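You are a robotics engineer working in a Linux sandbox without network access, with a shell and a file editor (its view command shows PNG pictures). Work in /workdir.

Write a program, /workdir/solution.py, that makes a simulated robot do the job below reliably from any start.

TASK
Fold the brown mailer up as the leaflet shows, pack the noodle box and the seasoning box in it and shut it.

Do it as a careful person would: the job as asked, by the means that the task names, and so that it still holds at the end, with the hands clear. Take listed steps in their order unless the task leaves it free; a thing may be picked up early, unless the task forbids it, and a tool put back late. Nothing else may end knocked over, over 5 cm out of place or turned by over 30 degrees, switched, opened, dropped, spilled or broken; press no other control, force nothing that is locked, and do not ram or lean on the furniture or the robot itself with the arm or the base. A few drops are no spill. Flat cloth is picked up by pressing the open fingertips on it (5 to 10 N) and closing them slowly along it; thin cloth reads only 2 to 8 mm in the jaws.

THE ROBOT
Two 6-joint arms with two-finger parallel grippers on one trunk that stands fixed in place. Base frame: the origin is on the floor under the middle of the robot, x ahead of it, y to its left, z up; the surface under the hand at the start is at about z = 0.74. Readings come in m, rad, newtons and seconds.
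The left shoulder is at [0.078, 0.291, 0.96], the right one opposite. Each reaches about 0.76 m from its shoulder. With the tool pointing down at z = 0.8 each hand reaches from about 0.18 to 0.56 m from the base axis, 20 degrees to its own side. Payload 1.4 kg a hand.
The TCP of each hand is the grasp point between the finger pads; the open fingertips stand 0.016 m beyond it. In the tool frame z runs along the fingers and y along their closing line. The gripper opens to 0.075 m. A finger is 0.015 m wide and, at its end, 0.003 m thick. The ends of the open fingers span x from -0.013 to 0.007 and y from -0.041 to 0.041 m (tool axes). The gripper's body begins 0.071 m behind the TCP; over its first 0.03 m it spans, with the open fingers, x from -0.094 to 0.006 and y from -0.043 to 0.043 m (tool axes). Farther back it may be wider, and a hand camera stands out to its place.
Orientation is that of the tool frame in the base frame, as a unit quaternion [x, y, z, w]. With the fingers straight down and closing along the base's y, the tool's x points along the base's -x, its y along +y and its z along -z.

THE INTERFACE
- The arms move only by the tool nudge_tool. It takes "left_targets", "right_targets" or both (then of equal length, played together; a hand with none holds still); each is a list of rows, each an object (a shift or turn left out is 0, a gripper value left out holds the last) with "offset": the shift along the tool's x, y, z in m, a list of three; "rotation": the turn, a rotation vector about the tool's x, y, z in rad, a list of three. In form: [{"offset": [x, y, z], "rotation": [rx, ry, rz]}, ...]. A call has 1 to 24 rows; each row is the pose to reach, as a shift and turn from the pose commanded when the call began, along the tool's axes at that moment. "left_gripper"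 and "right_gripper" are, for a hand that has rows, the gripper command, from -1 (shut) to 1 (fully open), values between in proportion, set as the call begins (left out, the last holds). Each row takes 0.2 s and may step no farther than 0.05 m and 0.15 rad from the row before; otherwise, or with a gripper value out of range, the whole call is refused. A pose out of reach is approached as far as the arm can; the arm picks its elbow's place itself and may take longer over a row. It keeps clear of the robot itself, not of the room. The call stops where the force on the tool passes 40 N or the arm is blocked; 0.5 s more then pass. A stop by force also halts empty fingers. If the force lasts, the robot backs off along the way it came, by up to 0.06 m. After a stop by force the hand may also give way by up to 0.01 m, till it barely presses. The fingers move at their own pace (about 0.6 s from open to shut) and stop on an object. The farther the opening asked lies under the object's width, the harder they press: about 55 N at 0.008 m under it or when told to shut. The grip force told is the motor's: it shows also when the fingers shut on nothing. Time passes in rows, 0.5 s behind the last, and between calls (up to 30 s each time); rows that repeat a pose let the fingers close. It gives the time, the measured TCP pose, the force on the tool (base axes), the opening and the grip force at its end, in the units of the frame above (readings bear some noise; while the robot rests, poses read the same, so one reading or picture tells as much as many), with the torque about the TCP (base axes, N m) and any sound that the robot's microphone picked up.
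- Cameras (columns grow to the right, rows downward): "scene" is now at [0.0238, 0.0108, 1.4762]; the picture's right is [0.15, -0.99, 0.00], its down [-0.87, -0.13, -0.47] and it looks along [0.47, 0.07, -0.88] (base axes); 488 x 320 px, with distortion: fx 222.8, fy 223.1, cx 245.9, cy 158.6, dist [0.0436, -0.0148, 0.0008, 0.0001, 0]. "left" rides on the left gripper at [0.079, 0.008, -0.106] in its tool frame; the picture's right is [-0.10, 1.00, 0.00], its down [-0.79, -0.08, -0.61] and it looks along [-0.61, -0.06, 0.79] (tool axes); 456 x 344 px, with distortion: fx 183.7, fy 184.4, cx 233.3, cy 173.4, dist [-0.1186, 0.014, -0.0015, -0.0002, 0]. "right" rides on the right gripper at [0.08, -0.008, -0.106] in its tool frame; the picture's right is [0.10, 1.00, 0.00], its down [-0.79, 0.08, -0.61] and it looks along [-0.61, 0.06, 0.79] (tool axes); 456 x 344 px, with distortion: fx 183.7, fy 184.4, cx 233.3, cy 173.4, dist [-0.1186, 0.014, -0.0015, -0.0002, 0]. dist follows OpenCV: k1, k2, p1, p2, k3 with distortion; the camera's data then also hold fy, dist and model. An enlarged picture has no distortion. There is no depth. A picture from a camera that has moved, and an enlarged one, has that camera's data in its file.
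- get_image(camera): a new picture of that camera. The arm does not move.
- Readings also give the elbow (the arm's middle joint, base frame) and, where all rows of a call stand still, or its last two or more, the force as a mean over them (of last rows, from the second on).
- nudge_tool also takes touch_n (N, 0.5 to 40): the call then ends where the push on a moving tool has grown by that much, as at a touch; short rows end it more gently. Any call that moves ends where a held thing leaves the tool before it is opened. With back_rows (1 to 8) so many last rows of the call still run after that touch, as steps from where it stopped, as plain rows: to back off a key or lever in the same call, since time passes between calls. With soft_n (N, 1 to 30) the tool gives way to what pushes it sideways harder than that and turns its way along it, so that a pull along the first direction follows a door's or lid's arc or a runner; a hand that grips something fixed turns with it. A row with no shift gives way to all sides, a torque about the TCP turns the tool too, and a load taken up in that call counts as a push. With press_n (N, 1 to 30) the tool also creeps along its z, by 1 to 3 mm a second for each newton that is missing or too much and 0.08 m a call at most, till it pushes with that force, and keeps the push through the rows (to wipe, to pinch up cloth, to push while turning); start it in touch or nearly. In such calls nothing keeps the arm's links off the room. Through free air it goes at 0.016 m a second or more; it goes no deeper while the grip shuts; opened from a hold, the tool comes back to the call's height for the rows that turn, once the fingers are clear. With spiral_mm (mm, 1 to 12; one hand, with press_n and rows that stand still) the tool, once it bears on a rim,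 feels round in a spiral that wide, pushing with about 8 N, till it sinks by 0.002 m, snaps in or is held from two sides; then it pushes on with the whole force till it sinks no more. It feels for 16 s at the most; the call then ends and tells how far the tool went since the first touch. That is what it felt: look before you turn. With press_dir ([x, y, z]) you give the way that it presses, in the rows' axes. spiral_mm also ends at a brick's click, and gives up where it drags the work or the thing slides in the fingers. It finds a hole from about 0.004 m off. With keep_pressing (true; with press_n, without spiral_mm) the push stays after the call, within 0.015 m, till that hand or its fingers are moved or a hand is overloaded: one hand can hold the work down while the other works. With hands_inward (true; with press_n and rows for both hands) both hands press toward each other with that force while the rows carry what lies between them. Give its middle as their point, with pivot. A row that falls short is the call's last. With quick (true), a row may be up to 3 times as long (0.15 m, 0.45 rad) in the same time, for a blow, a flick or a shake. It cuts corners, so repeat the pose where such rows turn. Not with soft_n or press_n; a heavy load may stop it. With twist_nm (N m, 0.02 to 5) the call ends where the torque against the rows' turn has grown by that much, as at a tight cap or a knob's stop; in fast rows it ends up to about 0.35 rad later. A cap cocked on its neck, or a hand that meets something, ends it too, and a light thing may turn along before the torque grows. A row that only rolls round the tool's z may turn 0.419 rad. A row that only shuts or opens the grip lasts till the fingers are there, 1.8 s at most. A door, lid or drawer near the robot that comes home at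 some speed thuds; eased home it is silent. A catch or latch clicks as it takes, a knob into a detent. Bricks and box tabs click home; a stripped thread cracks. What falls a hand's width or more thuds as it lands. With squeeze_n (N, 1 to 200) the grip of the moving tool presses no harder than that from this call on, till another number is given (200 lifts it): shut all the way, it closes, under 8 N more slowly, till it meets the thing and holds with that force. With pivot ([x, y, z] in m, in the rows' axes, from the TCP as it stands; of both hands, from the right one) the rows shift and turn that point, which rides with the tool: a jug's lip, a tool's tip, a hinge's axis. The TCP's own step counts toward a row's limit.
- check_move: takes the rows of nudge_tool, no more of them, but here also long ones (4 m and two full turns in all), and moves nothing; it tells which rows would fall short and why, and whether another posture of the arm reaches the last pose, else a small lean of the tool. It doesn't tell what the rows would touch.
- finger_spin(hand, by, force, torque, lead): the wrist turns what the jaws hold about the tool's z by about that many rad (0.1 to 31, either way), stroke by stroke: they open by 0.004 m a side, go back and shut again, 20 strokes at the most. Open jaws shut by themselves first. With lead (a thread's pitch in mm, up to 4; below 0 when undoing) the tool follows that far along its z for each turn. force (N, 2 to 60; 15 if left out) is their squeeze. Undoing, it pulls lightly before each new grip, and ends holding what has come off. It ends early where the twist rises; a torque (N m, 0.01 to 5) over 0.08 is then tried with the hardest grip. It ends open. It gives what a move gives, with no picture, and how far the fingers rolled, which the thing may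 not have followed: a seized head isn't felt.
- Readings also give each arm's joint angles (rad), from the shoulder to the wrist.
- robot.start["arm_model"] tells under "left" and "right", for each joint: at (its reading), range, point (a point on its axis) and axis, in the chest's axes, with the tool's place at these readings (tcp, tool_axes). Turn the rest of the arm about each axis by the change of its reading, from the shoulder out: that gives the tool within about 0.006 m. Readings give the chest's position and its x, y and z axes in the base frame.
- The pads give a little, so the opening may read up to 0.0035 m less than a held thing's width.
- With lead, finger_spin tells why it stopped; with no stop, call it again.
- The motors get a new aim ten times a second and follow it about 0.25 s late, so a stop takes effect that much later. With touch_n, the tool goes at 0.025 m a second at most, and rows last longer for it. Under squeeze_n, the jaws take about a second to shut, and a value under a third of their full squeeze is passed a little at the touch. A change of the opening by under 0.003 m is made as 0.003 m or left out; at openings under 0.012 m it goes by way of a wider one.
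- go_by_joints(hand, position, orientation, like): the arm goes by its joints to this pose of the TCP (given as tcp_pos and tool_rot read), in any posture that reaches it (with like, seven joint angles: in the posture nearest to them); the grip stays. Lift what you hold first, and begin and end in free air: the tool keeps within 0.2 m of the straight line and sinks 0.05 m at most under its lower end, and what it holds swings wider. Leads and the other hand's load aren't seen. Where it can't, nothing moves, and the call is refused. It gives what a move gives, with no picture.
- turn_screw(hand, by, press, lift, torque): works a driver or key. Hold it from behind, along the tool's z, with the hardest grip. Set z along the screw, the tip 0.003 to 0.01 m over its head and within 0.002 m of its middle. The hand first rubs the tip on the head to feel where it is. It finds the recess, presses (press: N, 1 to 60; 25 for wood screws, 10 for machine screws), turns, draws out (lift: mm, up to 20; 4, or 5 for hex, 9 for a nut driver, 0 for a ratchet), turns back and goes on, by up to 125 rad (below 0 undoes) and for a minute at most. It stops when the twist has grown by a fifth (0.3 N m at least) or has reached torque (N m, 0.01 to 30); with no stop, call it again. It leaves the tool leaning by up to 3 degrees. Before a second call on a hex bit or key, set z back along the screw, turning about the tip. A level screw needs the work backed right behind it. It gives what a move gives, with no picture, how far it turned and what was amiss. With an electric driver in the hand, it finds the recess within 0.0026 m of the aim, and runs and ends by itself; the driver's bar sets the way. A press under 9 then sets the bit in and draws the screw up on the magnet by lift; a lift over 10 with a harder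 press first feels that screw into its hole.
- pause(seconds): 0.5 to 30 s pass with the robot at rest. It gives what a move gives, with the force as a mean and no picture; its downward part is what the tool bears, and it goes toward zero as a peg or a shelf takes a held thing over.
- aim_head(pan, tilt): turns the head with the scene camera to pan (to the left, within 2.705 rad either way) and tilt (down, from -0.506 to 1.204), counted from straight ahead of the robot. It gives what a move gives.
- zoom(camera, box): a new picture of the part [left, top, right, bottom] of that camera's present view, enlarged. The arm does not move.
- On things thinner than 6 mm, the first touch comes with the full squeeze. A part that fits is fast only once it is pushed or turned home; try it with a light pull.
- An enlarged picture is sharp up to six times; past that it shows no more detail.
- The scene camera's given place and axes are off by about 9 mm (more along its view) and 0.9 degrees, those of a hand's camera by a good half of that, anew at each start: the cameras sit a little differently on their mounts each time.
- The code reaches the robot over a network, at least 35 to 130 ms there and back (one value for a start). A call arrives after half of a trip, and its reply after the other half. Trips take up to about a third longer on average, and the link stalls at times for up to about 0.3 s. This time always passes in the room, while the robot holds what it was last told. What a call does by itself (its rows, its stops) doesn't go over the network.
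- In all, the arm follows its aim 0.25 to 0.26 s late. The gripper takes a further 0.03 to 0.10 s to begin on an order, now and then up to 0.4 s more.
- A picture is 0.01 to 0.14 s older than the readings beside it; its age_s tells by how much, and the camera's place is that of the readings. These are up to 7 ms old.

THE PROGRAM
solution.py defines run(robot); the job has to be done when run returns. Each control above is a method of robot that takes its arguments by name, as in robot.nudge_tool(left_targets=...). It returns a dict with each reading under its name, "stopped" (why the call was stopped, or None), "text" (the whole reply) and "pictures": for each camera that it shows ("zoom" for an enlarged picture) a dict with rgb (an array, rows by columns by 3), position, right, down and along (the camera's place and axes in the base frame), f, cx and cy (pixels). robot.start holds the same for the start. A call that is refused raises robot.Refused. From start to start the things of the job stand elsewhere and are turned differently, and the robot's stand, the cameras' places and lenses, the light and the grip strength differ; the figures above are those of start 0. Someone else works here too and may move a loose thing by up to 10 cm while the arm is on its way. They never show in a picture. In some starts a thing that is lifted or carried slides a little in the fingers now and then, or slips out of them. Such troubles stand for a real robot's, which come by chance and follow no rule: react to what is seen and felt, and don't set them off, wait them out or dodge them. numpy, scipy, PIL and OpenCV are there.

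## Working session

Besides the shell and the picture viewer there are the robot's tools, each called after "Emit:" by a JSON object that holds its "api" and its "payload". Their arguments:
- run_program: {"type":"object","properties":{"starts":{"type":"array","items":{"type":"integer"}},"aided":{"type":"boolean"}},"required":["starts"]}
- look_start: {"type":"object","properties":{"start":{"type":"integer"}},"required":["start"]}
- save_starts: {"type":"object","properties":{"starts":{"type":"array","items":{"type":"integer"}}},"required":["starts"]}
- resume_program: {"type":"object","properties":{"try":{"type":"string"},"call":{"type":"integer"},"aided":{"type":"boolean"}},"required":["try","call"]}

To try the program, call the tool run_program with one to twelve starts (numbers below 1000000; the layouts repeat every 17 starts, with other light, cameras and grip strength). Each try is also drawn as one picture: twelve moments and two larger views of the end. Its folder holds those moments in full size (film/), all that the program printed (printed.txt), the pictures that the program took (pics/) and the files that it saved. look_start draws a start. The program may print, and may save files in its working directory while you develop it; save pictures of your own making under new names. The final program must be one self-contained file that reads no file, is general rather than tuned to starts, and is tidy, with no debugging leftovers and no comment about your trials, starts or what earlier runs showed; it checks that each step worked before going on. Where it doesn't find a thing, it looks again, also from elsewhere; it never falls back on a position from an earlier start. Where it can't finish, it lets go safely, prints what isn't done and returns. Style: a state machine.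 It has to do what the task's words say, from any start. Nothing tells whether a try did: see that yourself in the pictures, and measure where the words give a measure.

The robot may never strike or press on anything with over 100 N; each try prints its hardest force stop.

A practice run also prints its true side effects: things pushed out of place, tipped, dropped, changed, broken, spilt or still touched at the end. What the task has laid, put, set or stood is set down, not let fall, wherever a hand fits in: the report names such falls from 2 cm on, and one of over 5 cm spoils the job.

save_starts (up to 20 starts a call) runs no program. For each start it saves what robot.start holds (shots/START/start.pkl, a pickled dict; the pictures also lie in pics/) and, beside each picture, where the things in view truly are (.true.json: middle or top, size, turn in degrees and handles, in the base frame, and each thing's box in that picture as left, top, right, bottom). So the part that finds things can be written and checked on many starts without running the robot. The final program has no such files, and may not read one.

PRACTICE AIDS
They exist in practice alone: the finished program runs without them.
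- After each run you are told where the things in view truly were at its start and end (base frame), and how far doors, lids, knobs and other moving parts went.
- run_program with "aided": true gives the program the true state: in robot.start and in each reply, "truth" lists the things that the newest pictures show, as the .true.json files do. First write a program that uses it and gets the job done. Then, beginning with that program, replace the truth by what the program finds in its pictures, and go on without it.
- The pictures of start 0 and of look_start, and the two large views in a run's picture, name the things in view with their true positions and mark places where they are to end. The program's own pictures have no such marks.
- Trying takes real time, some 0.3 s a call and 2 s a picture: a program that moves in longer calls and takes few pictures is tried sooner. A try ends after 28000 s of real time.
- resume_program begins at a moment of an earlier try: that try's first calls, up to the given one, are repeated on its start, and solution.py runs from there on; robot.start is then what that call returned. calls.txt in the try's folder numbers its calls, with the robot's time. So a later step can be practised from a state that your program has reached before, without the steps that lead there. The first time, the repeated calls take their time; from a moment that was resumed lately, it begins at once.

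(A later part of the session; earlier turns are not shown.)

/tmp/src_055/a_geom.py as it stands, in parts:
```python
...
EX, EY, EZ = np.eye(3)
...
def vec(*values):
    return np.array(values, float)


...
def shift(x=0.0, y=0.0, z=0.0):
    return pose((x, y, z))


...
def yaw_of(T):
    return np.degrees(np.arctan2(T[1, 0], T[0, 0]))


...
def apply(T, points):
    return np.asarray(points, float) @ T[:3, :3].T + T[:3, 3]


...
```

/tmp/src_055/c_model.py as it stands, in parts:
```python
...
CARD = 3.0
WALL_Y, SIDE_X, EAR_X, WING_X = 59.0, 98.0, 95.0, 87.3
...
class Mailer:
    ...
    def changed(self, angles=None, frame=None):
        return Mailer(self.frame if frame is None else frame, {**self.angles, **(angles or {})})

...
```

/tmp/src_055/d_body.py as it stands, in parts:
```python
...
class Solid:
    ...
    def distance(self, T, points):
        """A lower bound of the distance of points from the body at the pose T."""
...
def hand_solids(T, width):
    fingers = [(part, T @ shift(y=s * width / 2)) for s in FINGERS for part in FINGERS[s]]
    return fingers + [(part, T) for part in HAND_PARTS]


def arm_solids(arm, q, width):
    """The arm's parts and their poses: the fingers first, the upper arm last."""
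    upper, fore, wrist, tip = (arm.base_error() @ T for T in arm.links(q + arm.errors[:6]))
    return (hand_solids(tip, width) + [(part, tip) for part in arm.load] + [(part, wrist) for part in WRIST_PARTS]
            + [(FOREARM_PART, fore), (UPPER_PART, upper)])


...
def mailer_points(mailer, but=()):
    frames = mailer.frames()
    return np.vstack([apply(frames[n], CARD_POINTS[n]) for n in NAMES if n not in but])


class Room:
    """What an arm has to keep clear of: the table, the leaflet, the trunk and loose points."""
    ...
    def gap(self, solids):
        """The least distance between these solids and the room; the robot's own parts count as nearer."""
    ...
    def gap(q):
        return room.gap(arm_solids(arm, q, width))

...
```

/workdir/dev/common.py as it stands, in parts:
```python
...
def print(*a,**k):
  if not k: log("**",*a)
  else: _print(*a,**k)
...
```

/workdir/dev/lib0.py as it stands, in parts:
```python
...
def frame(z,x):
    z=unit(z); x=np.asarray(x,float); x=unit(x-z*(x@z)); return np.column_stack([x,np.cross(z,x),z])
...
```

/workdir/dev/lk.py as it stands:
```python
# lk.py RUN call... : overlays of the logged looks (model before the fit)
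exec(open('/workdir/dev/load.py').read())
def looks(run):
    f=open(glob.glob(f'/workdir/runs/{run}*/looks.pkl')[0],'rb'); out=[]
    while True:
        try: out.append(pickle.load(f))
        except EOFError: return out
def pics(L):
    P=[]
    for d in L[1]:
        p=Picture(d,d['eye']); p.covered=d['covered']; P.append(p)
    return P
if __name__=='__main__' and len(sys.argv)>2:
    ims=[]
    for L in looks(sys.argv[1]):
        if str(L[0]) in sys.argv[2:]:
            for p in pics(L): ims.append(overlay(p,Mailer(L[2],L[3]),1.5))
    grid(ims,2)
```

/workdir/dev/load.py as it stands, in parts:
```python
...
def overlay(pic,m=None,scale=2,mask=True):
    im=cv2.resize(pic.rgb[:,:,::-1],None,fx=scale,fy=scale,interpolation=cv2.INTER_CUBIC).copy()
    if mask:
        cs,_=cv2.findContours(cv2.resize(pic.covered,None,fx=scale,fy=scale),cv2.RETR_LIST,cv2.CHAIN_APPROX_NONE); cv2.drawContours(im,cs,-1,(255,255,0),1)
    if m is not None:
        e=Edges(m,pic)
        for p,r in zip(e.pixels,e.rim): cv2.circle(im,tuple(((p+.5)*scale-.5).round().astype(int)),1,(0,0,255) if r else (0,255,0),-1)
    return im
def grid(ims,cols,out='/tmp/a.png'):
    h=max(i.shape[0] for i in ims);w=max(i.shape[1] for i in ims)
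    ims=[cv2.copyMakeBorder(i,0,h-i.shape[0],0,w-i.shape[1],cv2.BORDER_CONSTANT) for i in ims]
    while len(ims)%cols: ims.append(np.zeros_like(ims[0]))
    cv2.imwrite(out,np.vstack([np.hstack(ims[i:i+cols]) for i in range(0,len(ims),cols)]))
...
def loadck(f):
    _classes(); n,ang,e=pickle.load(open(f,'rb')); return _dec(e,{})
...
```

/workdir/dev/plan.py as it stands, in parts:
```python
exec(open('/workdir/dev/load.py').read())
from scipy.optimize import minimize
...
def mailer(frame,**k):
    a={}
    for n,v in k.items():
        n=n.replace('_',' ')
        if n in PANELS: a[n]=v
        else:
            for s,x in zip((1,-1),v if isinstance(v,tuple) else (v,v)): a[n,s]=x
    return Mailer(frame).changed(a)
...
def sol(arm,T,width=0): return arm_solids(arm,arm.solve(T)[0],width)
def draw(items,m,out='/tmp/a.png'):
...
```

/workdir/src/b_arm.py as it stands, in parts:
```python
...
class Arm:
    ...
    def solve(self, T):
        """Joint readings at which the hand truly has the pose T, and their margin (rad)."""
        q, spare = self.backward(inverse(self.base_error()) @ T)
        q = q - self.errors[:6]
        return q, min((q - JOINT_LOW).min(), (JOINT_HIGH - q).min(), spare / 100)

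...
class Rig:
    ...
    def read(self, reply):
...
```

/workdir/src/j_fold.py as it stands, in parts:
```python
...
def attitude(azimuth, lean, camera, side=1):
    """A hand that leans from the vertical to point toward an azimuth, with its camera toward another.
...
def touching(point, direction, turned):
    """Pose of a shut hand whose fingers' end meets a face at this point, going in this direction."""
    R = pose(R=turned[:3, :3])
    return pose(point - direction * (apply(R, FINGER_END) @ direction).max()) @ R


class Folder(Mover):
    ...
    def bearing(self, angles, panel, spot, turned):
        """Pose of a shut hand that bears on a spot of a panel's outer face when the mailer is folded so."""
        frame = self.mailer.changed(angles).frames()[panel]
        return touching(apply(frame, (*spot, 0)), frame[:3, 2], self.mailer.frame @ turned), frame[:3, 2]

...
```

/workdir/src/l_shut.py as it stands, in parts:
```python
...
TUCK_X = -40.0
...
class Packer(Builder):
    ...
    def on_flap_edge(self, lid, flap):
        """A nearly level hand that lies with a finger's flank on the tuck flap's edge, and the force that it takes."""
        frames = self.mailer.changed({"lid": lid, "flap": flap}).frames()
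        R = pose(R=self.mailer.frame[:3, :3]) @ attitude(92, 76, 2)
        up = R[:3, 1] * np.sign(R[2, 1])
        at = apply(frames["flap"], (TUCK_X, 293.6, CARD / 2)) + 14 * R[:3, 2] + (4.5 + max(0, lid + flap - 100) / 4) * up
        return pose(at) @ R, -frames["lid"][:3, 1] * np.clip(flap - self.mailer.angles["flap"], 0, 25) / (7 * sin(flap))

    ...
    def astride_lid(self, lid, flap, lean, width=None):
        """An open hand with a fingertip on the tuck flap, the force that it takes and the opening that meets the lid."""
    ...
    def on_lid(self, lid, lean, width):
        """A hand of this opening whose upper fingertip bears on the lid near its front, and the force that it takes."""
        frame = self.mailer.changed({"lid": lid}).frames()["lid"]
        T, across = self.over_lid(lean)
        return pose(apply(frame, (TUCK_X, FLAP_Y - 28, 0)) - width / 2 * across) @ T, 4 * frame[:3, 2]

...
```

```bash
cd /workdir && ls runs/057_start1/pics | sed -n '1,200p' | tr '\n' ' ' | cut -c1-900; python3 - <<'EOF'
import pickle
f=open('/workdir/runs/057_start1/looks.pkl','rb'); last=None
while True:
    try: L=pickle.load(f)
    except EOFError: break
    m=L[7]; t=m and ([round(1000*v) for v in m['centre'][:2]],m['yaw'])
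    if t!=last: print(L[0],t,end='; ')
    last=t
EOF
```

```text
000_left.json 000_left.png 000_right.json 000_right.png 000_scene.json 000_scene.png 006_scene.json 006_scene.png 007_scene.json 007_scene.png 008_zoom.json 008_zoom.png 009_zoom.json 009_zoom.png 010_zoom.json 010_zoom.png 011_zoom.json 011_zoom.png 012_zoom.json 012_zoom.png 013_zoom.json 013_zoom.png 014_zoom.json 014_zoom.png 018_left.json 018_left.png 020_left.json 020_left.png 023_left.json 023_left.png 029_right.json 029_right.png 031_right.json 031_right.png 034_right.json 034_right.png 036_right.json 036_right.png 039_right.json 039_right.png 041_zoom.json 041_zoom.png 042_scene.json 042_scene.png 043_zoom.json 043_zoom.png 044_zoom.json 044_zoom.png 046_left.json 046_left.png 059_zoom.json 059_zoom.png 060_zoom.json 060_zoom.png 061_zoom.json 061_zoom.png 064_zoom.json 064_zoom.png 071_zoom.json 071_zoom.png 073_zoom.json 073_zoom.png 076_zoom.json 076_zoom.png 084_zoom.json 08
12 ([476, -102], -154.0); 58 ([368, -16], -153.0); 68 ([316, -25], -160.0); 78 ([305, -29], -161.0); 88 ([307, -36], -155.0); 98 ([315, -36], -150.0); 108 ([294, -36], -149.0); 118 ([293, -38], -145.0); 128 ([294, -44], -139.0); 138 ([281, -45], -136.0); 148 ([337, -21], -136.0); 158 ([291, -25], -148.0); 168 ([315, -36], -143.0); 178 ([295, -37], -143.0); 188 ([298, -37], -140.0); 198 ([285, -44], -137.0); 208 ([293, -41], -134.0); 218 ([280, -49], -132.0); 225 ([330, -28], -130.0); 
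```

```bash
cd /workdir && cat > /tmp/t.py <<'EOF'
exec(open('/workdir/dev/lk.py').read().split("if __name__")[0])
ims=[]
for L in looks('057_start1'):
    if L[0] in (62,68,82,102):
        p=pics(L)[0]; ims.append(overlay(p,None,1,mask=False))
grid(ims,2)
w=loadck('/workdir/runs/057_start1/ck_slide_blank.pkl')
print([a.errors.round(3) for a in w.arms])
EOF
python3 /tmp/t.py; sed -n '59,68p' runs/057_start1/calls.txt | cut -c1-200
```

```text
[array([-0.  , -0.  ,  0.  , -0.06,  0.02,  0.12, -6.71, -3.26, -5.37, -0.01, -0.02,  0.01,  6.78,  4.88,  0.96,  0.01,  0.  , -0.01]), array([ 0.  , -0.  ,  0.01, -0.06, -0.  ,  0.01, -0.15, -1.62,  1.91,  0.  , -0.01,  0.  , -0.58, -0.83,  9.  ,  0.  ,  0.  ,  0.01])]
59 93.1 s nudge_tool
60 93.2 s zoom
61 97.3 s nudge_tool
62 97.3 s zoom
63 99.2 s nudge_tool
64 102.0 s nudge_tool
65 103.2 s nudge_tool
66 107.7 s nudge_tool
67 110.9 s nudge_tool
68 111.0 s zoom
```

View /tmp/a.png

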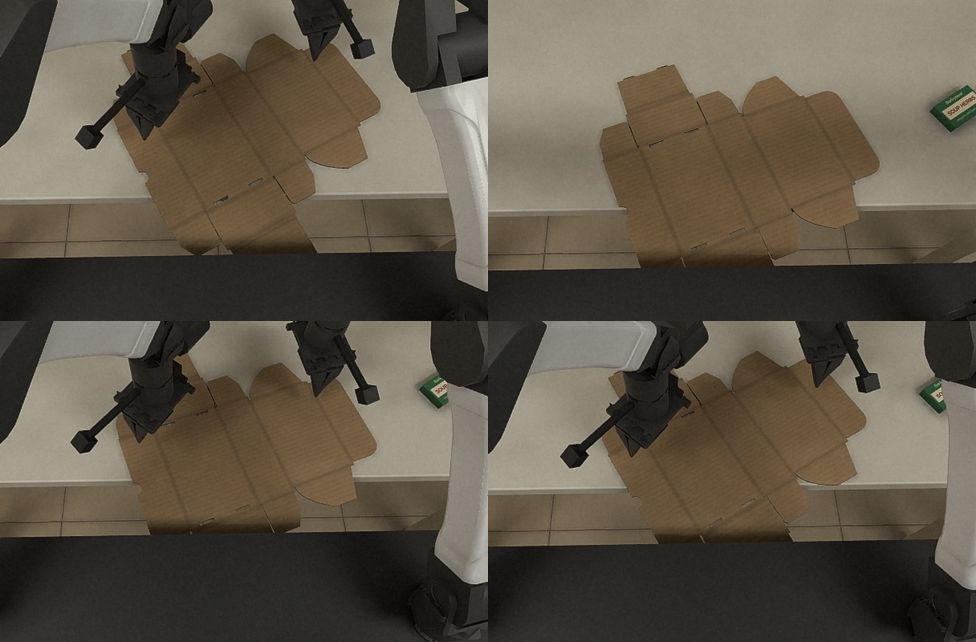

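```bash
cd /workdir && cat dev/plan.py | cut -c1-220; cat > /tmp/t.py <<'EOF'
exec(open('/workdir/dev/load.py').read())
NM=['f1','f1b','f2','f2b','body','motor','cam','wrist','wdrum','fore','upper']
def pair(a,Ta,wa,b,Tb,wb):
    A=arm_solids(a,a.solve(Ta)[0],wa); B=arm_solids(b,b.solve(Tb)[0],wb)
    r=sorted((min(s.distance(T,apply(U,t.skin)),t.distance(U,apply(T,s.skin))),NM[i],NM[j]) for i,(s,T) in enumerate(A) for j,(t,U) in enumerate(B))
    return ' '.join('%s-%s %.0f'%(x,y,g) for g,x,y in r[:3])
for st in (2,3,5,11):
    w=loadck(f'/workdir/runs/057_start{st}/ck_shut_lid.pkl')
    B=w.mailer.frame@touching(vec(TUCK_X, WALL_Y + CARD / 2, 3), -EY, attitude(195, 49, 275, -1))
    print(st,w.mailer.frame[:2,3],yaw_of(w.mailer.frame),w.far_limit,w.near_edge)
    print('  flap',pair(w.left,B,0,w.right,shift(z=25)@w.on_flap_edge(0,22)[0],0),'|',pair(w.left,B,0,w.right,w.on_flap_edge(8,106)[0],0))
    w.mailer=w.mailer.changed({'flap':60})
    print('  tuck',pair(w.left,B,0,w.right,w.astride_lid(0,60,8,60)[0],60),'|',pair(w.left,B,0,w.right,w.astride_lid(68,114,42)[0],40),'|',pair(w.left,B@shift(z=-45),0,w.right,shift(z=70)@w.on_lid(90,16,54)[0],54))
w=loadck('/workdir/runs/057_start11/ck_fold_front_wall.pkl')
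H=w.mailer.frame@touching(vec(-24*w.far,25,CARD),-EZ,attitude(28,28,180,w.far))
for a in (140,150,156): print(a,pair(w.right,H,0,w.left,w.bearing({'front':a},'front',(-24*w.far,-106),attitude(90,60,180,w.far))[0],0), Room([mailer_points(w.mailer.changed({'front':a}),but=['base'])],2000).gap([(s,shift(z=300)@T) for s,T in []] or hand_solids(H,0)[1::2]))
EOF
python3 /tmp/t.py
```

```text
exec(open('/workdir/dev/load.py').read())
from scipy.optimize import minimize
ARMS={1:Arm('right'),-1:Arm('left')}
def att(az,lean,cam,s=1):
    "pointing azimuth, lean, camera azimuth in the mailer frame, mirrored for s=-1"
    return hand((0,0,0),vec(s*cos(az)*sin(lean),sin(az)*sin(lean),-cos(lean)),vec(s*cos(cam),sin(cam),0))
def mailer(frame,**k):
    a={}
    for n,v in k.items():
        n=n.replace('_',' ')
        if n in PANELS: a[n]=v
        else:
            for s,x in zip((1,-1),v if isinstance(v,tuple) else (v,v)): a[n,s]=x
    return Mailer(frame).changed(a)
def gaps(arm,T,width,m,touch=(),others=(),far=605):
    "margin(deg), gap of cards, gap of touched cards beyond the fingertip, table/trunk, other arm"
    q,mg=arm.solve(T); S=arm_solids(arm,q,width)
    P=mailer_points(m,but=touch); g1=min(s.distance(F,P) for s,F in S)
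    g2=99
    if touch:
        P=mailer_points(m,but=[n for n in NAMES if n not in touch]); loc=apply(inverse(T),P); P=P[loc[:,2]<-12]
        if len(P): g2=min(s.distance(F,P) for s,F in S)
    body=[x for i,x in enumerate(S) if i not in (0,2)]
    g3=Room([],far).gap(body)
    g4=99
    for O in others:
        sk=np.vstack([apply(F,s.skin) for s,F in O]); g4=min(g4,min(s.distance(F,sk) for s,F in S))
        sk=np.vstack([apply(F,s.skin) for s,F in S]); g4=min(g4,min(s.distance(F,sk) for s,F in O))
    return vec(np.degrees(mg),g1,g2,g3,g4)
def sol(arm,T,width=0): return arm_solids(arm,arm.solve(T)[0],width)
def draw(items,m,out='/tmp/a.png'):
    "items: list of solids lists; three orthographic views"
    ims=[]
    for (a,b,sa,sb,ca,cb) in ((1,0,-1,-1,0,380),(1,2,-1,-1,0,900),(0,2,1,-1,380,900)):
        im=np.full((460,460,3),255,np.uint8); f=lambda P:(np.c_[sa*(P[:,a]-ca),sb*(P[:,b]-cb)]*0.85+230).round().astype(np.int32)
        fr=m.frames()
        for n,p in PANELS.items(): cv2.polylines(im,[f(apply(fr[n],np.insert(p.outline,2,1.5,1)))],True,(20,80,160),1,cv2.LINE_AA)
        for S,c in zip(items,[(200,0,0),(0,140,0),(0,0,0),(160,0,160)]*3):
            for s,F in S: cv2.polylines(im,[cv2.convexHull(f(apply(F,s.corners)))],True,c,1,cv2.LINE_AA)
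        ims.append(im)
    return np.hstack(ims)
def densify(s,step=7.0):
    h=ConvexHull(s.corners); P=[s.skin]
    for t in h.simplices:
        for i,j in ((0,1),(1,2),(0,2)):
            a,b=s.corners[t[i]],s.corners[t[j]]; P.append(np.linspace(a,b,int(np.linalg.norm(a-b)/step)+2))
    s.skin=np.unique(np.vstack(P).round(0),axis=0)
for _s in [*FINGERS[1],*FINGERS[-1],*HAND_PARTS,*WRIST_PARTS]: densify(_s)
2 [374.24  -4.17] -90.12702573395327 765.0 275.0
  flap fore-body 37 upper-body 39 fore-f1b 40 | cam-f1b 40 cam-f2b 40 upper-wrist 40
  tuck fore-motor 40 fore-f1 40 fore-wrist 40 | upper-body 40 cam-f2b 41 upper-wrist 43 | fore-f2b 42 upper-f1b 44 upper-body 45
3 [372.28  -3.99] -90.90337063197259 685.0 205.0
  flap upper-f2b 34 upper-body 34 fore-body 38 | upper-wrist 40 upper-f1b 40 fore-f2b 40
  tuck fore-wrist 40 fore-f1b 40 fore-f2b 40 | cam-f2b 41 upper-wrist 41 fore-body 42 | upper-f1b 41 fore-body 41 upper-body 41
5 [380.87  -5.74] -91.59177076359347 675.0 215.0
  flap upper-f2b 32 fore-body 33 upper-body 33 | upper-wrist 35 fore-f2 40 fore-f2b 40
  tuck fore-body 40 fore-f2 40 fore-motor 40 | fore-body 40 upper-motor 40 upper-f2b 41 | upper-f1b 40 fore-body 41 upper-body 41
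11 [369.31   2.64] -89.05147721778056 670.0 220.0
  flap upper-body 33 fore-body 38 fore-f2b 40 | fore-f2b 40 upper-f2b 40 cam-f1b 40
  tuck fore-f1 40 fore-f1b 40 fore-body 40 | cam-f2b 41 upper-motor 42 upper-body 43 | upper-body 41 fore-f2b 41 upper-wrist 44
140 body-body 14 body-f2b 16 f1b-f1 21 9.672307337160872
150 body-body 12 body-f2b 15 f1b-f2 21 9.904385948533772
156 body-body 12 body-f2b 19 f1b-f2 22 11.238322659969889
```

```bash
cd /workdir && cat > /tmp/t.py <<'EOF'
exec(open('/workdir/dev/plan.py').read())
w=loadck(f'/workdir/runs/057_start5/ck_shut_lid.pkl')
B=w.mailer.frame@touching(vec(TUCK_X, WALL_Y + CARD / 2, 3), -EY, attitude(195, 49, 275, -1))
T=shift(z=25)@w.on_flap_edge(0,22)[0]
print(w.left.solve(B),w.right.solve(T))
a=draw([sol(w.left,B),sol(w.right,T)],w.mailer)
w.mailer=w.mailer.changed({'flap':60})
b=draw([sol(w.left,B),sol(w.right,w.on_lid(90,16,54)[0],54)],w.mailer.changed({'lid':90,'flap':90}))
cv2.imwrite('/tmp/a.png',np.vstack([a,b]))
EOF
python3 /tmp/t.py
```

```text
(array([0.29, 1.21, 1.07, 0.81, 0.69, 0.17]), np.float64(0.45096948113369023)) (array([ 1.09,  0.43,  1.85, -0.26,  2.6 , -1.1 ]), np.float64(0.5084491630448595))
```

View /tmp/a.png

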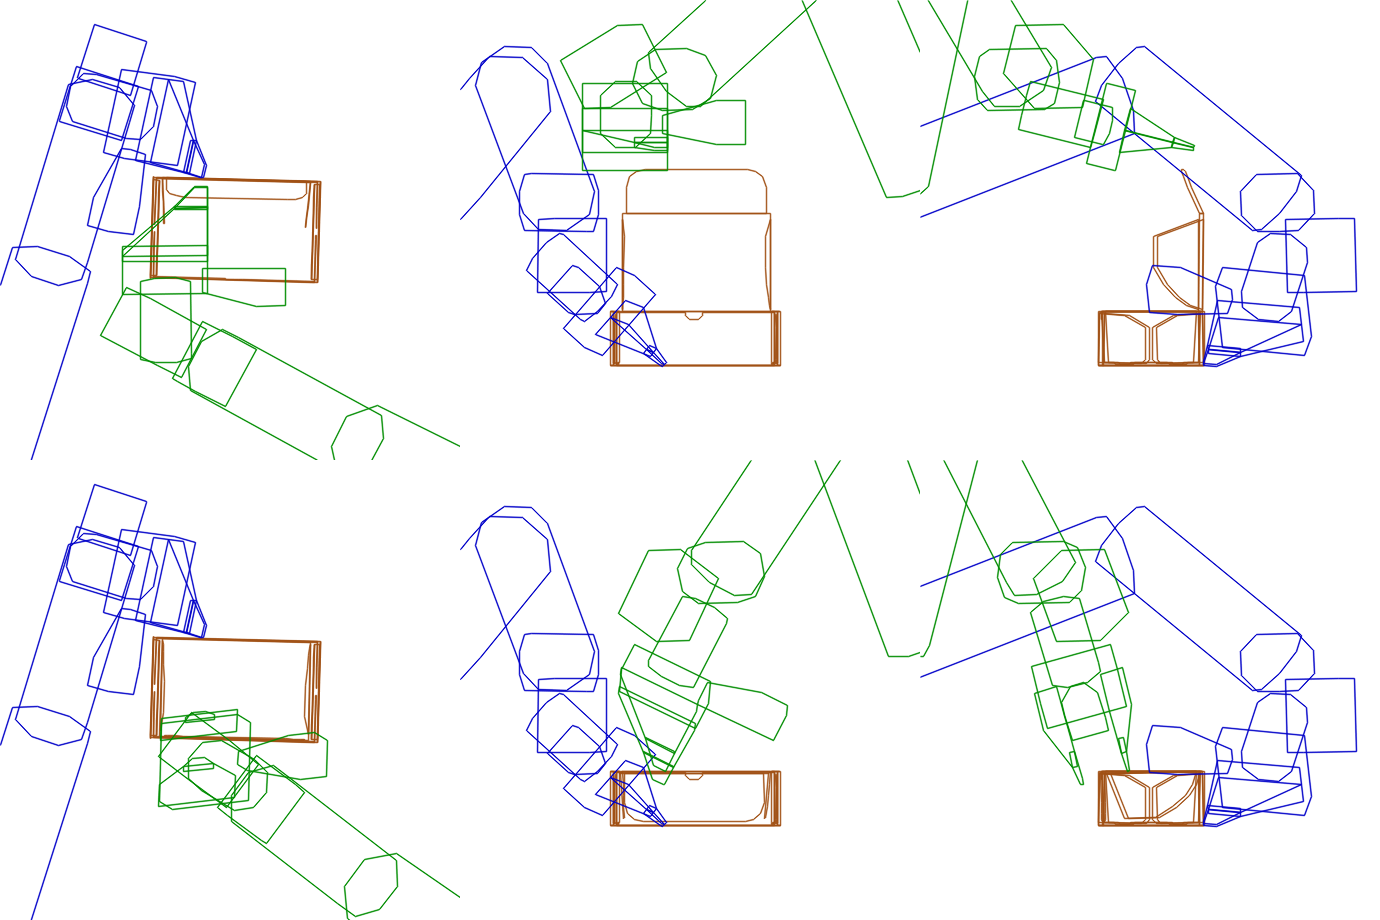

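```bash
cd /workdir && cat > /tmp/t.py <<'EOF'
exec(open('/workdir/dev/lk.py').read().split("if __name__")[0])
ims=[]
for L in looks('057_start5'):
    if L[0] in (558,566,597,601):
        p=pics(L)[0]; ims.append(overlay(p,None,1.2,mask=False))
grid(ims,2)
EOF
python3 /tmp/t.py; ls runs/057_start5/film
```

```text
00_0s.png
01_30s.png
02_87s.png
03_135s.png
04_191s.png
05_285s.png
06_411s.png
07_652s.png
08_764s.png
09_893s.png
10_1102s.png
11_1250s.png
```

View /tmp/a.png

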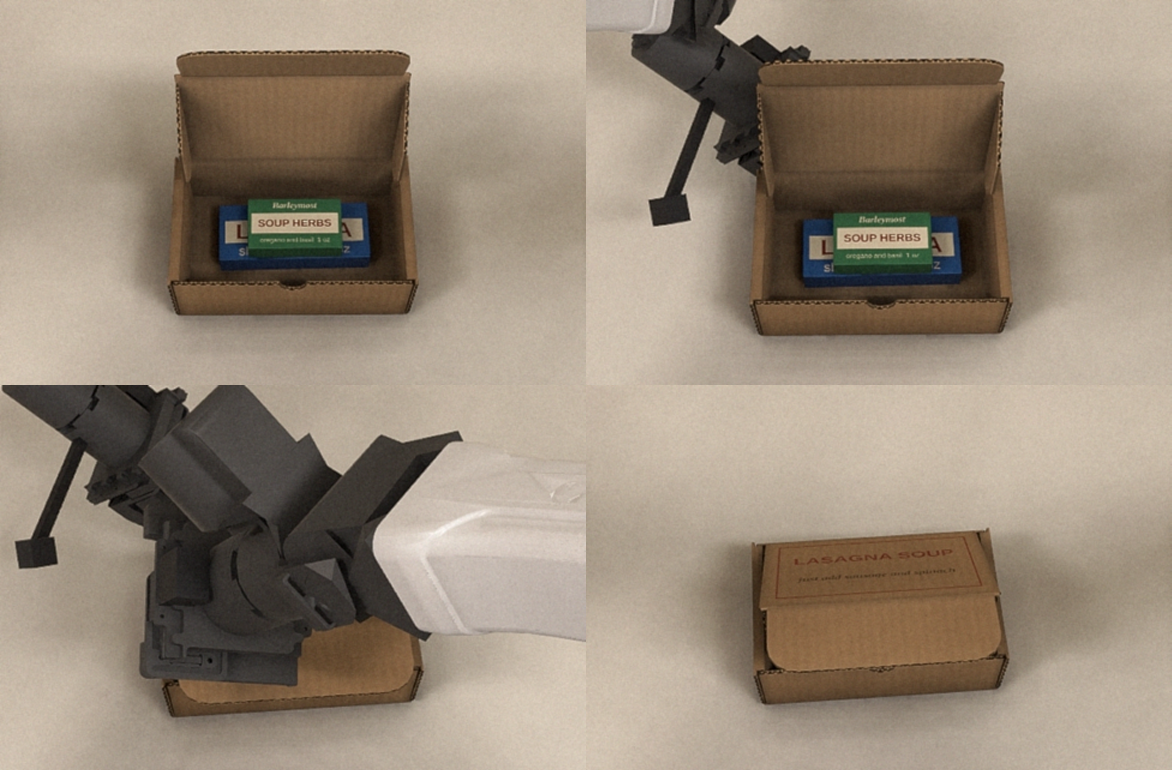

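```bash
cd /workdir; wc -l src/*.py; cat src/a_geom.py src/b_arm.py
```

```text
   114 src/a_geom.py
   240 src/b_arm.py
   133 src/c_model.py
   151 src/d_body.py
   162 src/e_vision.py
    61 src/f_calib.py
   120 src/g_survey.py
   220 src/h_work.py
   182 src/i_place.py
   144 src/j_fold.py
   288 src/k_steps.py
   181 src/l_shut.py
    91 src/m_job.py
  2087 total
"""Folds a roll-end mailer, packs the noodle box and the seasoning box in it and shuts it.

Lengths are in mm, hinge angles in degrees, poses 4 x 4 matrices. A hand's pose is that of the
point between the ends of its fingers. The mailer's frame lies on the table under the middle of
its base, with x along the base, y toward the lid and z up.
"""
import re

import cv2
import numpy as np
from scipy.ndimage import map_coordinates
from scipy.optimize import least_squares
from scipy.spatial import ConvexHull
from scipy.spatial.transform import Rotation

# ---------------------------------------------------------------- geometry

EX, EY, EZ = np.eye(3)
TABLE = 740.0


def vec(*values):
    return np.array(values, float)


def unit(v):
    v = np.asarray(v, float)
    return v / np.linalg.norm(v, axis=-1, keepdims=True)


def sin(degrees):
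    return np.sin(np.radians(degrees))


def cos(degrees):
    return np.cos(np.radians(degrees))


def wrap(degrees):
    return (degrees + 180) % 360 - 180


def rotation(w):
    """Matrix of the rotation vector w (rad)."""
    return cv2.Rodrigues(np.asarray(w, float))[0]


def rotation_vector(R):
    return Rotation.from_matrix(R[:3, :3]).as_rotvec()


def pose(p=(0, 0, 0), R=None):
    T = np.eye(4)
    T[:3, 3] = p
    if R is not None:
        T[:3, :3] = R
    return T


def shift(x=0.0, y=0.0, z=0.0):
    return pose((x, y, z))


def turn(axis, degrees, about=(0, 0, 0)):
    R = rotation(unit(axis) * np.radians(degrees))
    return pose(about - R @ np.asarray(about, float), R)


def placed(x, y, yaw):
    """A frame that lies on the table."""
    return shift(x, y, TABLE) @ turn(EZ, yaw)


def yaw_of(T):
    return np.degrees(np.arctan2(T[1, 0], T[0, 0]))


def inverse(T):
    return pose(-T[:3, :3].T @ T[:3, 3], T[:3, :3].T)


def apply(T, points):
    return np.asarray(points, float) @ T[:3, :3].T + T[:3, 3]


def twist(x):
    return pose(x[:3], rotation(x[3:]))


def untwist(T):
    return np.r_[T[:3, 3], rotation_vector(T)]


def between(A, B, t):
    w = rotation_vector(A[:3, :3].T @ B[:3, :3])
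    return pose(A[:3, 3] + t * (B[:3, 3] - A[:3, 3]), A[:3, :3] @ rotation(w * t))


def apart(A, B):
    """Distance (mm) and angle (degrees) between two poses."""
    x = untwist(inverse(A) @ B)
    return np.linalg.norm(x[:3]), np.degrees(np.linalg.norm(x[3:]))


def hand(at, pointing, camera):
    """Pose of a hand with its fingers along `pointing` and its camera on the side `camera`."""
    z = unit(pointing)
    x = unit(camera - z * np.dot(camera, z))
    return pose(at, np.column_stack([x, np.cross(z, x), z]))


class Trouble(Exception):
    """A step has not gone as it should."""


# ---------------------------------------------------------------- arms

JOINT_LOW = vec(-2.58, -1.535, 0.035, -1.535, 0.035, -2.059)
JOINT_HIGH = vec(3.01, 2.059, 3.054, 1.535, 3.106, 2.059)
JOINT_STIFFNESS = vec(270, 330, 230, 19, 17.5, 14)
JOINT_FLEX = vec(0.0006, 0.0006, 0.0006, 0.009, 0.009, 0.009)
JOINT_FRICTION = vec(0.7, 2.2, 1.6, 0.18, 0.14, 0.14)
UPPER_ARM, FOREARM, WRIST_LINK = 264.0, vec(245, 0, 60), 74.0
WRIST_TO_TIP = vec(44, 0, 182.3)
TIP_TO_TCP = shift(z=-16)
FINGERS_DOWN = np.diag([-1.0, 1.0, -1.0])
FULL_WIDTH = 75.0
CALL_ROWS = 24
WORK_CENTRE = shift(370, 0, 780)


def about_x(a):
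    c, s = np.cos(a), np.sin(a)
    return np.array([[1, 0, 0], [0, c, -s], [0, s, c]])


def about_y(a):
    c, s = np.cos(a), np.sin(a)
    return np.array([[c, 0, s], [0, 1, 0], [-s, 0, c]])


def about_z(a):
    c, s = np.cos(a), np.sin(a)
    return np.array([[c, -s, 0], [s, c, 0], [0, 0, 1]])


class Arm:
    """Kinematics of one arm, as its motors read and as it truly stands.

    `errors` holds the offsets of the six joints, of the arm's base and of the hand's camera.
    """

    def __init__(self, name):
        self.name = name
        self.side = 1.0 if name == "left" else -1.0
        self.base = vec(60, 300 * self.side, 960)
        self.errors = np.zeros(18)
        self.joints = self.aimed = self.force = self.width = self.mount = self.ends = self.taken_at = None
        self.load = []

    def links(self, q):
        """Frames of the upper arm, the forearm, the wrist link and the hand."""
        s = self.side
        swing = about_z(-s * q[0])
        upper = pose(self.base + 20 * swing[:, 0], swing @ about_y(q[1]))
        fore = pose(apply(upper, UPPER_ARM * EZ), swing @ about_y(q[1] + q[2] - np.pi / 2))
        wrist = pose(apply(fore, FOREARM), swing @ about_y(q[1] + q[2] + q[3] - np.pi))
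        R = wrist[:3, :3] @ about_x(s * (q[4] - np.pi / 2)) @ about_z(s * q[5]) @ FINGERS_DOWN
        return upper, fore, wrist, pose(apply(wrist, -WRIST_LINK * EZ) + R @ WRIST_TO_TIP, R)

    def forward(self, q):
        return self.links(q)[3]

    def backward(self, T):
        """Joint angles for a pose, and by how much the arm could stretch further (mm)."""
        s, R = self.side, T[:3, :3]
        w = T[:3, 3] - R @ WRIST_TO_TIP - self.base
        azimuth = np.arctan2(w[1], w[0])
        M = about_z(-azimuth) @ R @ FINGERS_DOWN
        pitch = np.arctan2(M[0, 2], M[2, 2])
        lean = np.arcsin(np.clip(-M[1, 2], -1, 1))
        roll = np.arctan2(M[1, 0], M[1, 1])
        x = np.hypot(w[0], w[1]) - 20 + WRIST_LINK * np.sin(pitch)
        z = w[2] + WRIST_LINK * np.cos(pitch)
        a, b, d = UPPER_ARM, np.hypot(FOREARM[0], FOREARM[2]), np.hypot(x, z)
        bend = np.arccos(np.clip((d * d - a * a - b * b) / (2 * a * b), -1, 1))
        q1 = np.arctan2(x, z) - np.arctan2(b * np.sin(bend), a + b * np.cos(bend))
        q2 = bend + np.arctan2(FOREARM[2], FOREARM[0])
        q3 = (pitch - q1 - q2) % (2 * np.pi) - np.pi
        return vec(-s * azimuth, q1, q2, q3, s * lean + np.pi / 2, s * roll), a + b - d

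    def base_error(self, errors=None):
        errors = self.errors if errors is None else errors
        return WORK_CENTRE @ twist(errors[6:12]) @ inverse(WORK_CENTRE)

    def true_pose(self, q, errors=None):
        errors = self.errors if errors is None else errors
        return self.base_error(errors) @ self.forward(q + errors[:6])

    def camera_pose(self, q, errors=None):
        errors = self.errors if errors is None else errors
        return self.true_pose(q, errors) @ self.mount @ twist(errors[12:])

    def solve(self, T):
        """Joint readings at which the hand truly has the pose T, and their margin (rad)."""
        q, spare = self.backward(inverse(self.base_error()) @ T)
        q = q - self.errors[:6]
        return q, min((q - JOINT_LOW).min(), (JOINT_HIGH - q).min(), spare / 100)

    def margin(self, poses):
        return min(self.solve(T)[1] for T in poses)

    def bridge(self, start, goal):
        """Rows of joint angles on the straight line after `start`, as few as the limit on a row allows."""
        count = 1
        while True:
            rows = list(np.linspace(start, goal, count + 1))
            poses = [self.forward(q) for q in rows]
            worst = (np.array([apart(A, B) for A, B in zip(poses, poses[1:])]) / (44, 8)).max()
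            if worst <= 1:
                return rows[1:]
            count = max(count + 1, int(count * worst))

    def levers(self, q):
        """The torque (N m) on each joint for each newton at the fingers' end."""
        here = self.true_pose(q)[:3, 3]
        return np.array([self.true_pose(q + d)[:3, 3] - here for d in 1e-3 * np.eye(6)])

    def pushing(self, T, force):
        """The pose to command so that the soft arm stands at T while it pushes with this force (N)."""
        q = self.solve(T)[0]
        return self.true_pose(q + self.levers(q) @ force * (1 / JOINT_STIFFNESS + JOINT_FLEX))

    @property
    def push(self):
        """The force with which the fingers' end pushes, as told by how far the joints give."""
        torques = JOINT_STIFFNESS * (self.aimed - self.joints) / JOINT_FRICTION
        return np.linalg.lstsq(self.levers(self.joints) / JOINT_FRICTION[:, None], torques, rcond=None)[0]

    @property
    def pose(self):
        return self.true_pose(self.joints - JOINT_FLEX * JOINT_STIFFNESS * (self.aimed - self.joints))

    @property
    def aim(self):
        return self.true_pose(self.aimed)


def evened(tracks):
    """The same lists, the shorter ones filled up with their last entry."""
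    count = max(len(rows) for rows in tracks.values())
    return {arm: (list(rows) + [rows[-1]] * count)[:count] for arm, rows in tracks.items()}


class Rig:
    """The robot's controls, in true poses."""

    def __init__(self, robot):
        self.robot = robot
        self.left, self.right = self.arms = Arm("left"), Arm("right")
        self.clicks = 0
        self.read(robot.start)
        self.settle()

    def settle(self):
        """After a stop, as at the start, the arms are told to be where they are."""
        for arm in self.arms:
            arm.aimed = arm.joints

    def other(self, arm):
        return self.right if arm is self.left else self.left

    def read(self, reply):
        for arm in self.arms:
            R = Rotation.from_quat(reply[arm.name + "_tool_rot"]).as_matrix()
            tcp = pose(1000 * np.asarray(reply[arm.name + "_tcp_pos"]), R)
            arm.joints = arm.backward(tcp @ inverse(TIP_TO_TCP))[0]
            arm.force = np.asarray(reply[arm.name + "_contact_force"], float)
            arm.width = 1000 * reply[arm.name + "_gripper_width"]
        self.clicks += "".join(re.findall(r"heard:.*", reply["text"])).count("click")
        return reply

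    def play(self, tracks, widths=None, **options):
        """Runs rows of joint angles ({arm: rows}) to their end.

        A stop because card has sprung from the fingers lets both arms go slack; they are then taken on again.
        """
        tracks = evened(tracks)
        while any(tracks.values()):
            call = dict(options)
            for arm, rows in tracks.items():
                origin = inverse(arm.forward(arm.aimed) @ TIP_TO_TCP)
                steps = [untwist(origin @ arm.forward(q) @ TIP_TO_TCP) for q in rows[:CALL_ROWS]]
                call[arm.name + "_targets"] = [
                    {"offset": (x[:3] / 1000).tolist(), "rotation": x[3:].tolist()} for x in steps]
                if widths and arm in widths:
                    call[arm.name + "_gripper"] = float(np.clip(2 * widths[arm] / FULL_WIDTH - 1, -1, 1))
            reply = self.read(self.robot.nudge_tool(**call))
            emptied = re.search(r"row (\d+).*left the tool", reply["stopped"] or "")
            if emptied and not any(arm.load for arm in self.arms):
                rest = {arm: tracks.get(arm, [arm.aimed] * CALL_ROWS)[int(emptied[1]) - 1:] for arm in self.arms}
                self.settle()
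                back = evened({arm: arm.bridge(arm.aimed, rows[0]) for arm, rows in rest.items()})
                tracks = evened({arm: back[arm] + rows[1:] * (arm in tracks) for arm, rows in rest.items()})
            elif reply["stopped"] or "short by" in reply["text"]:
                self.settle()
                raise Trouble("a move was cut short: %s" % (reply["stopped"] or "out of reach"))
            else:
                for arm, rows in tracks.items():
                    arm.aimed, tracks[arm] = rows[:CALL_ROWS][-1], rows[CALL_ROWS:]

    def rows(self, ways, step=40.0, swing=7.5):
        """Joint rows along straight lines through the poses in {arm: poses}, played together."""
        count = max(len(way) for way in ways.values())
        ways = {arm: [arm.aim] + way for arm, way in evened(ways).items()}
        tracks = {arm: [] for arm in ways}
        for i in range(count):
            gaps = np.array([apart(way[i], way[i + 1]) for way in ways.values()])
            n = max(1, int(np.ceil((gaps / (step, swing)).max())))
            for arm, way in ways.items():
                for k in range(1, n + 1):
                    q, margin = arm.solve(between(way[i], way[i + 1], k / n))
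                    if margin < 0:
                        raise Trouble("a pose lies out of the %s arm's reach" % arm.name)
                    tracks[arm].append(q)
        return tracks

    def move(self, ways, widths=None, step=40.0, swing=7.5, rest=0, **options):
        tracks = self.rows(ways, step, swing)
        self.play({arm: rows + rows[-1:] * rest for arm, rows in tracks.items()}, widths, **options)

    def steer(self, arm, way, lead=(0, 0, 0), **options):
        """Goes through (pose, force) pairs and makes up for what the soft arm falls short of the last.

        `lead` is added to the commands; it is returned as it has grown.
        """
        lead = vec(*lead)
        self.move({arm: [pose(lead) @ arm.pushing(T, force) for T, force in way]}, rest=1, **options)
        for _ in range(2):
            miss = way[-1][0][:3, 3] - arm.pose[:3, 3]
            if np.linalg.norm(miss) < 2 or np.linalg.norm(arm.push) > 16:
                break
            lead += 0.8 * miss.clip(-8, 8)
            self.move({arm: [pose(lead) @ arm.pushing(*way[-1])]}, rest=1)
        return lead

    def sweep(self, arm, way, width=None, rest=0):
        """Goes through these joint angles on straight lines of the joints."""
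        rows = [q for a, b in zip([arm.aimed] + way, way) for q in arm.bridge(a, b)]
        self.play({arm: rows + rows[-1:] * rest}, None if width is None else {arm: width})

    def grip(self, widths, rows=3, **options):
        self.play({arm: [arm.aimed] * rows for arm in widths}, widths, **options)
```

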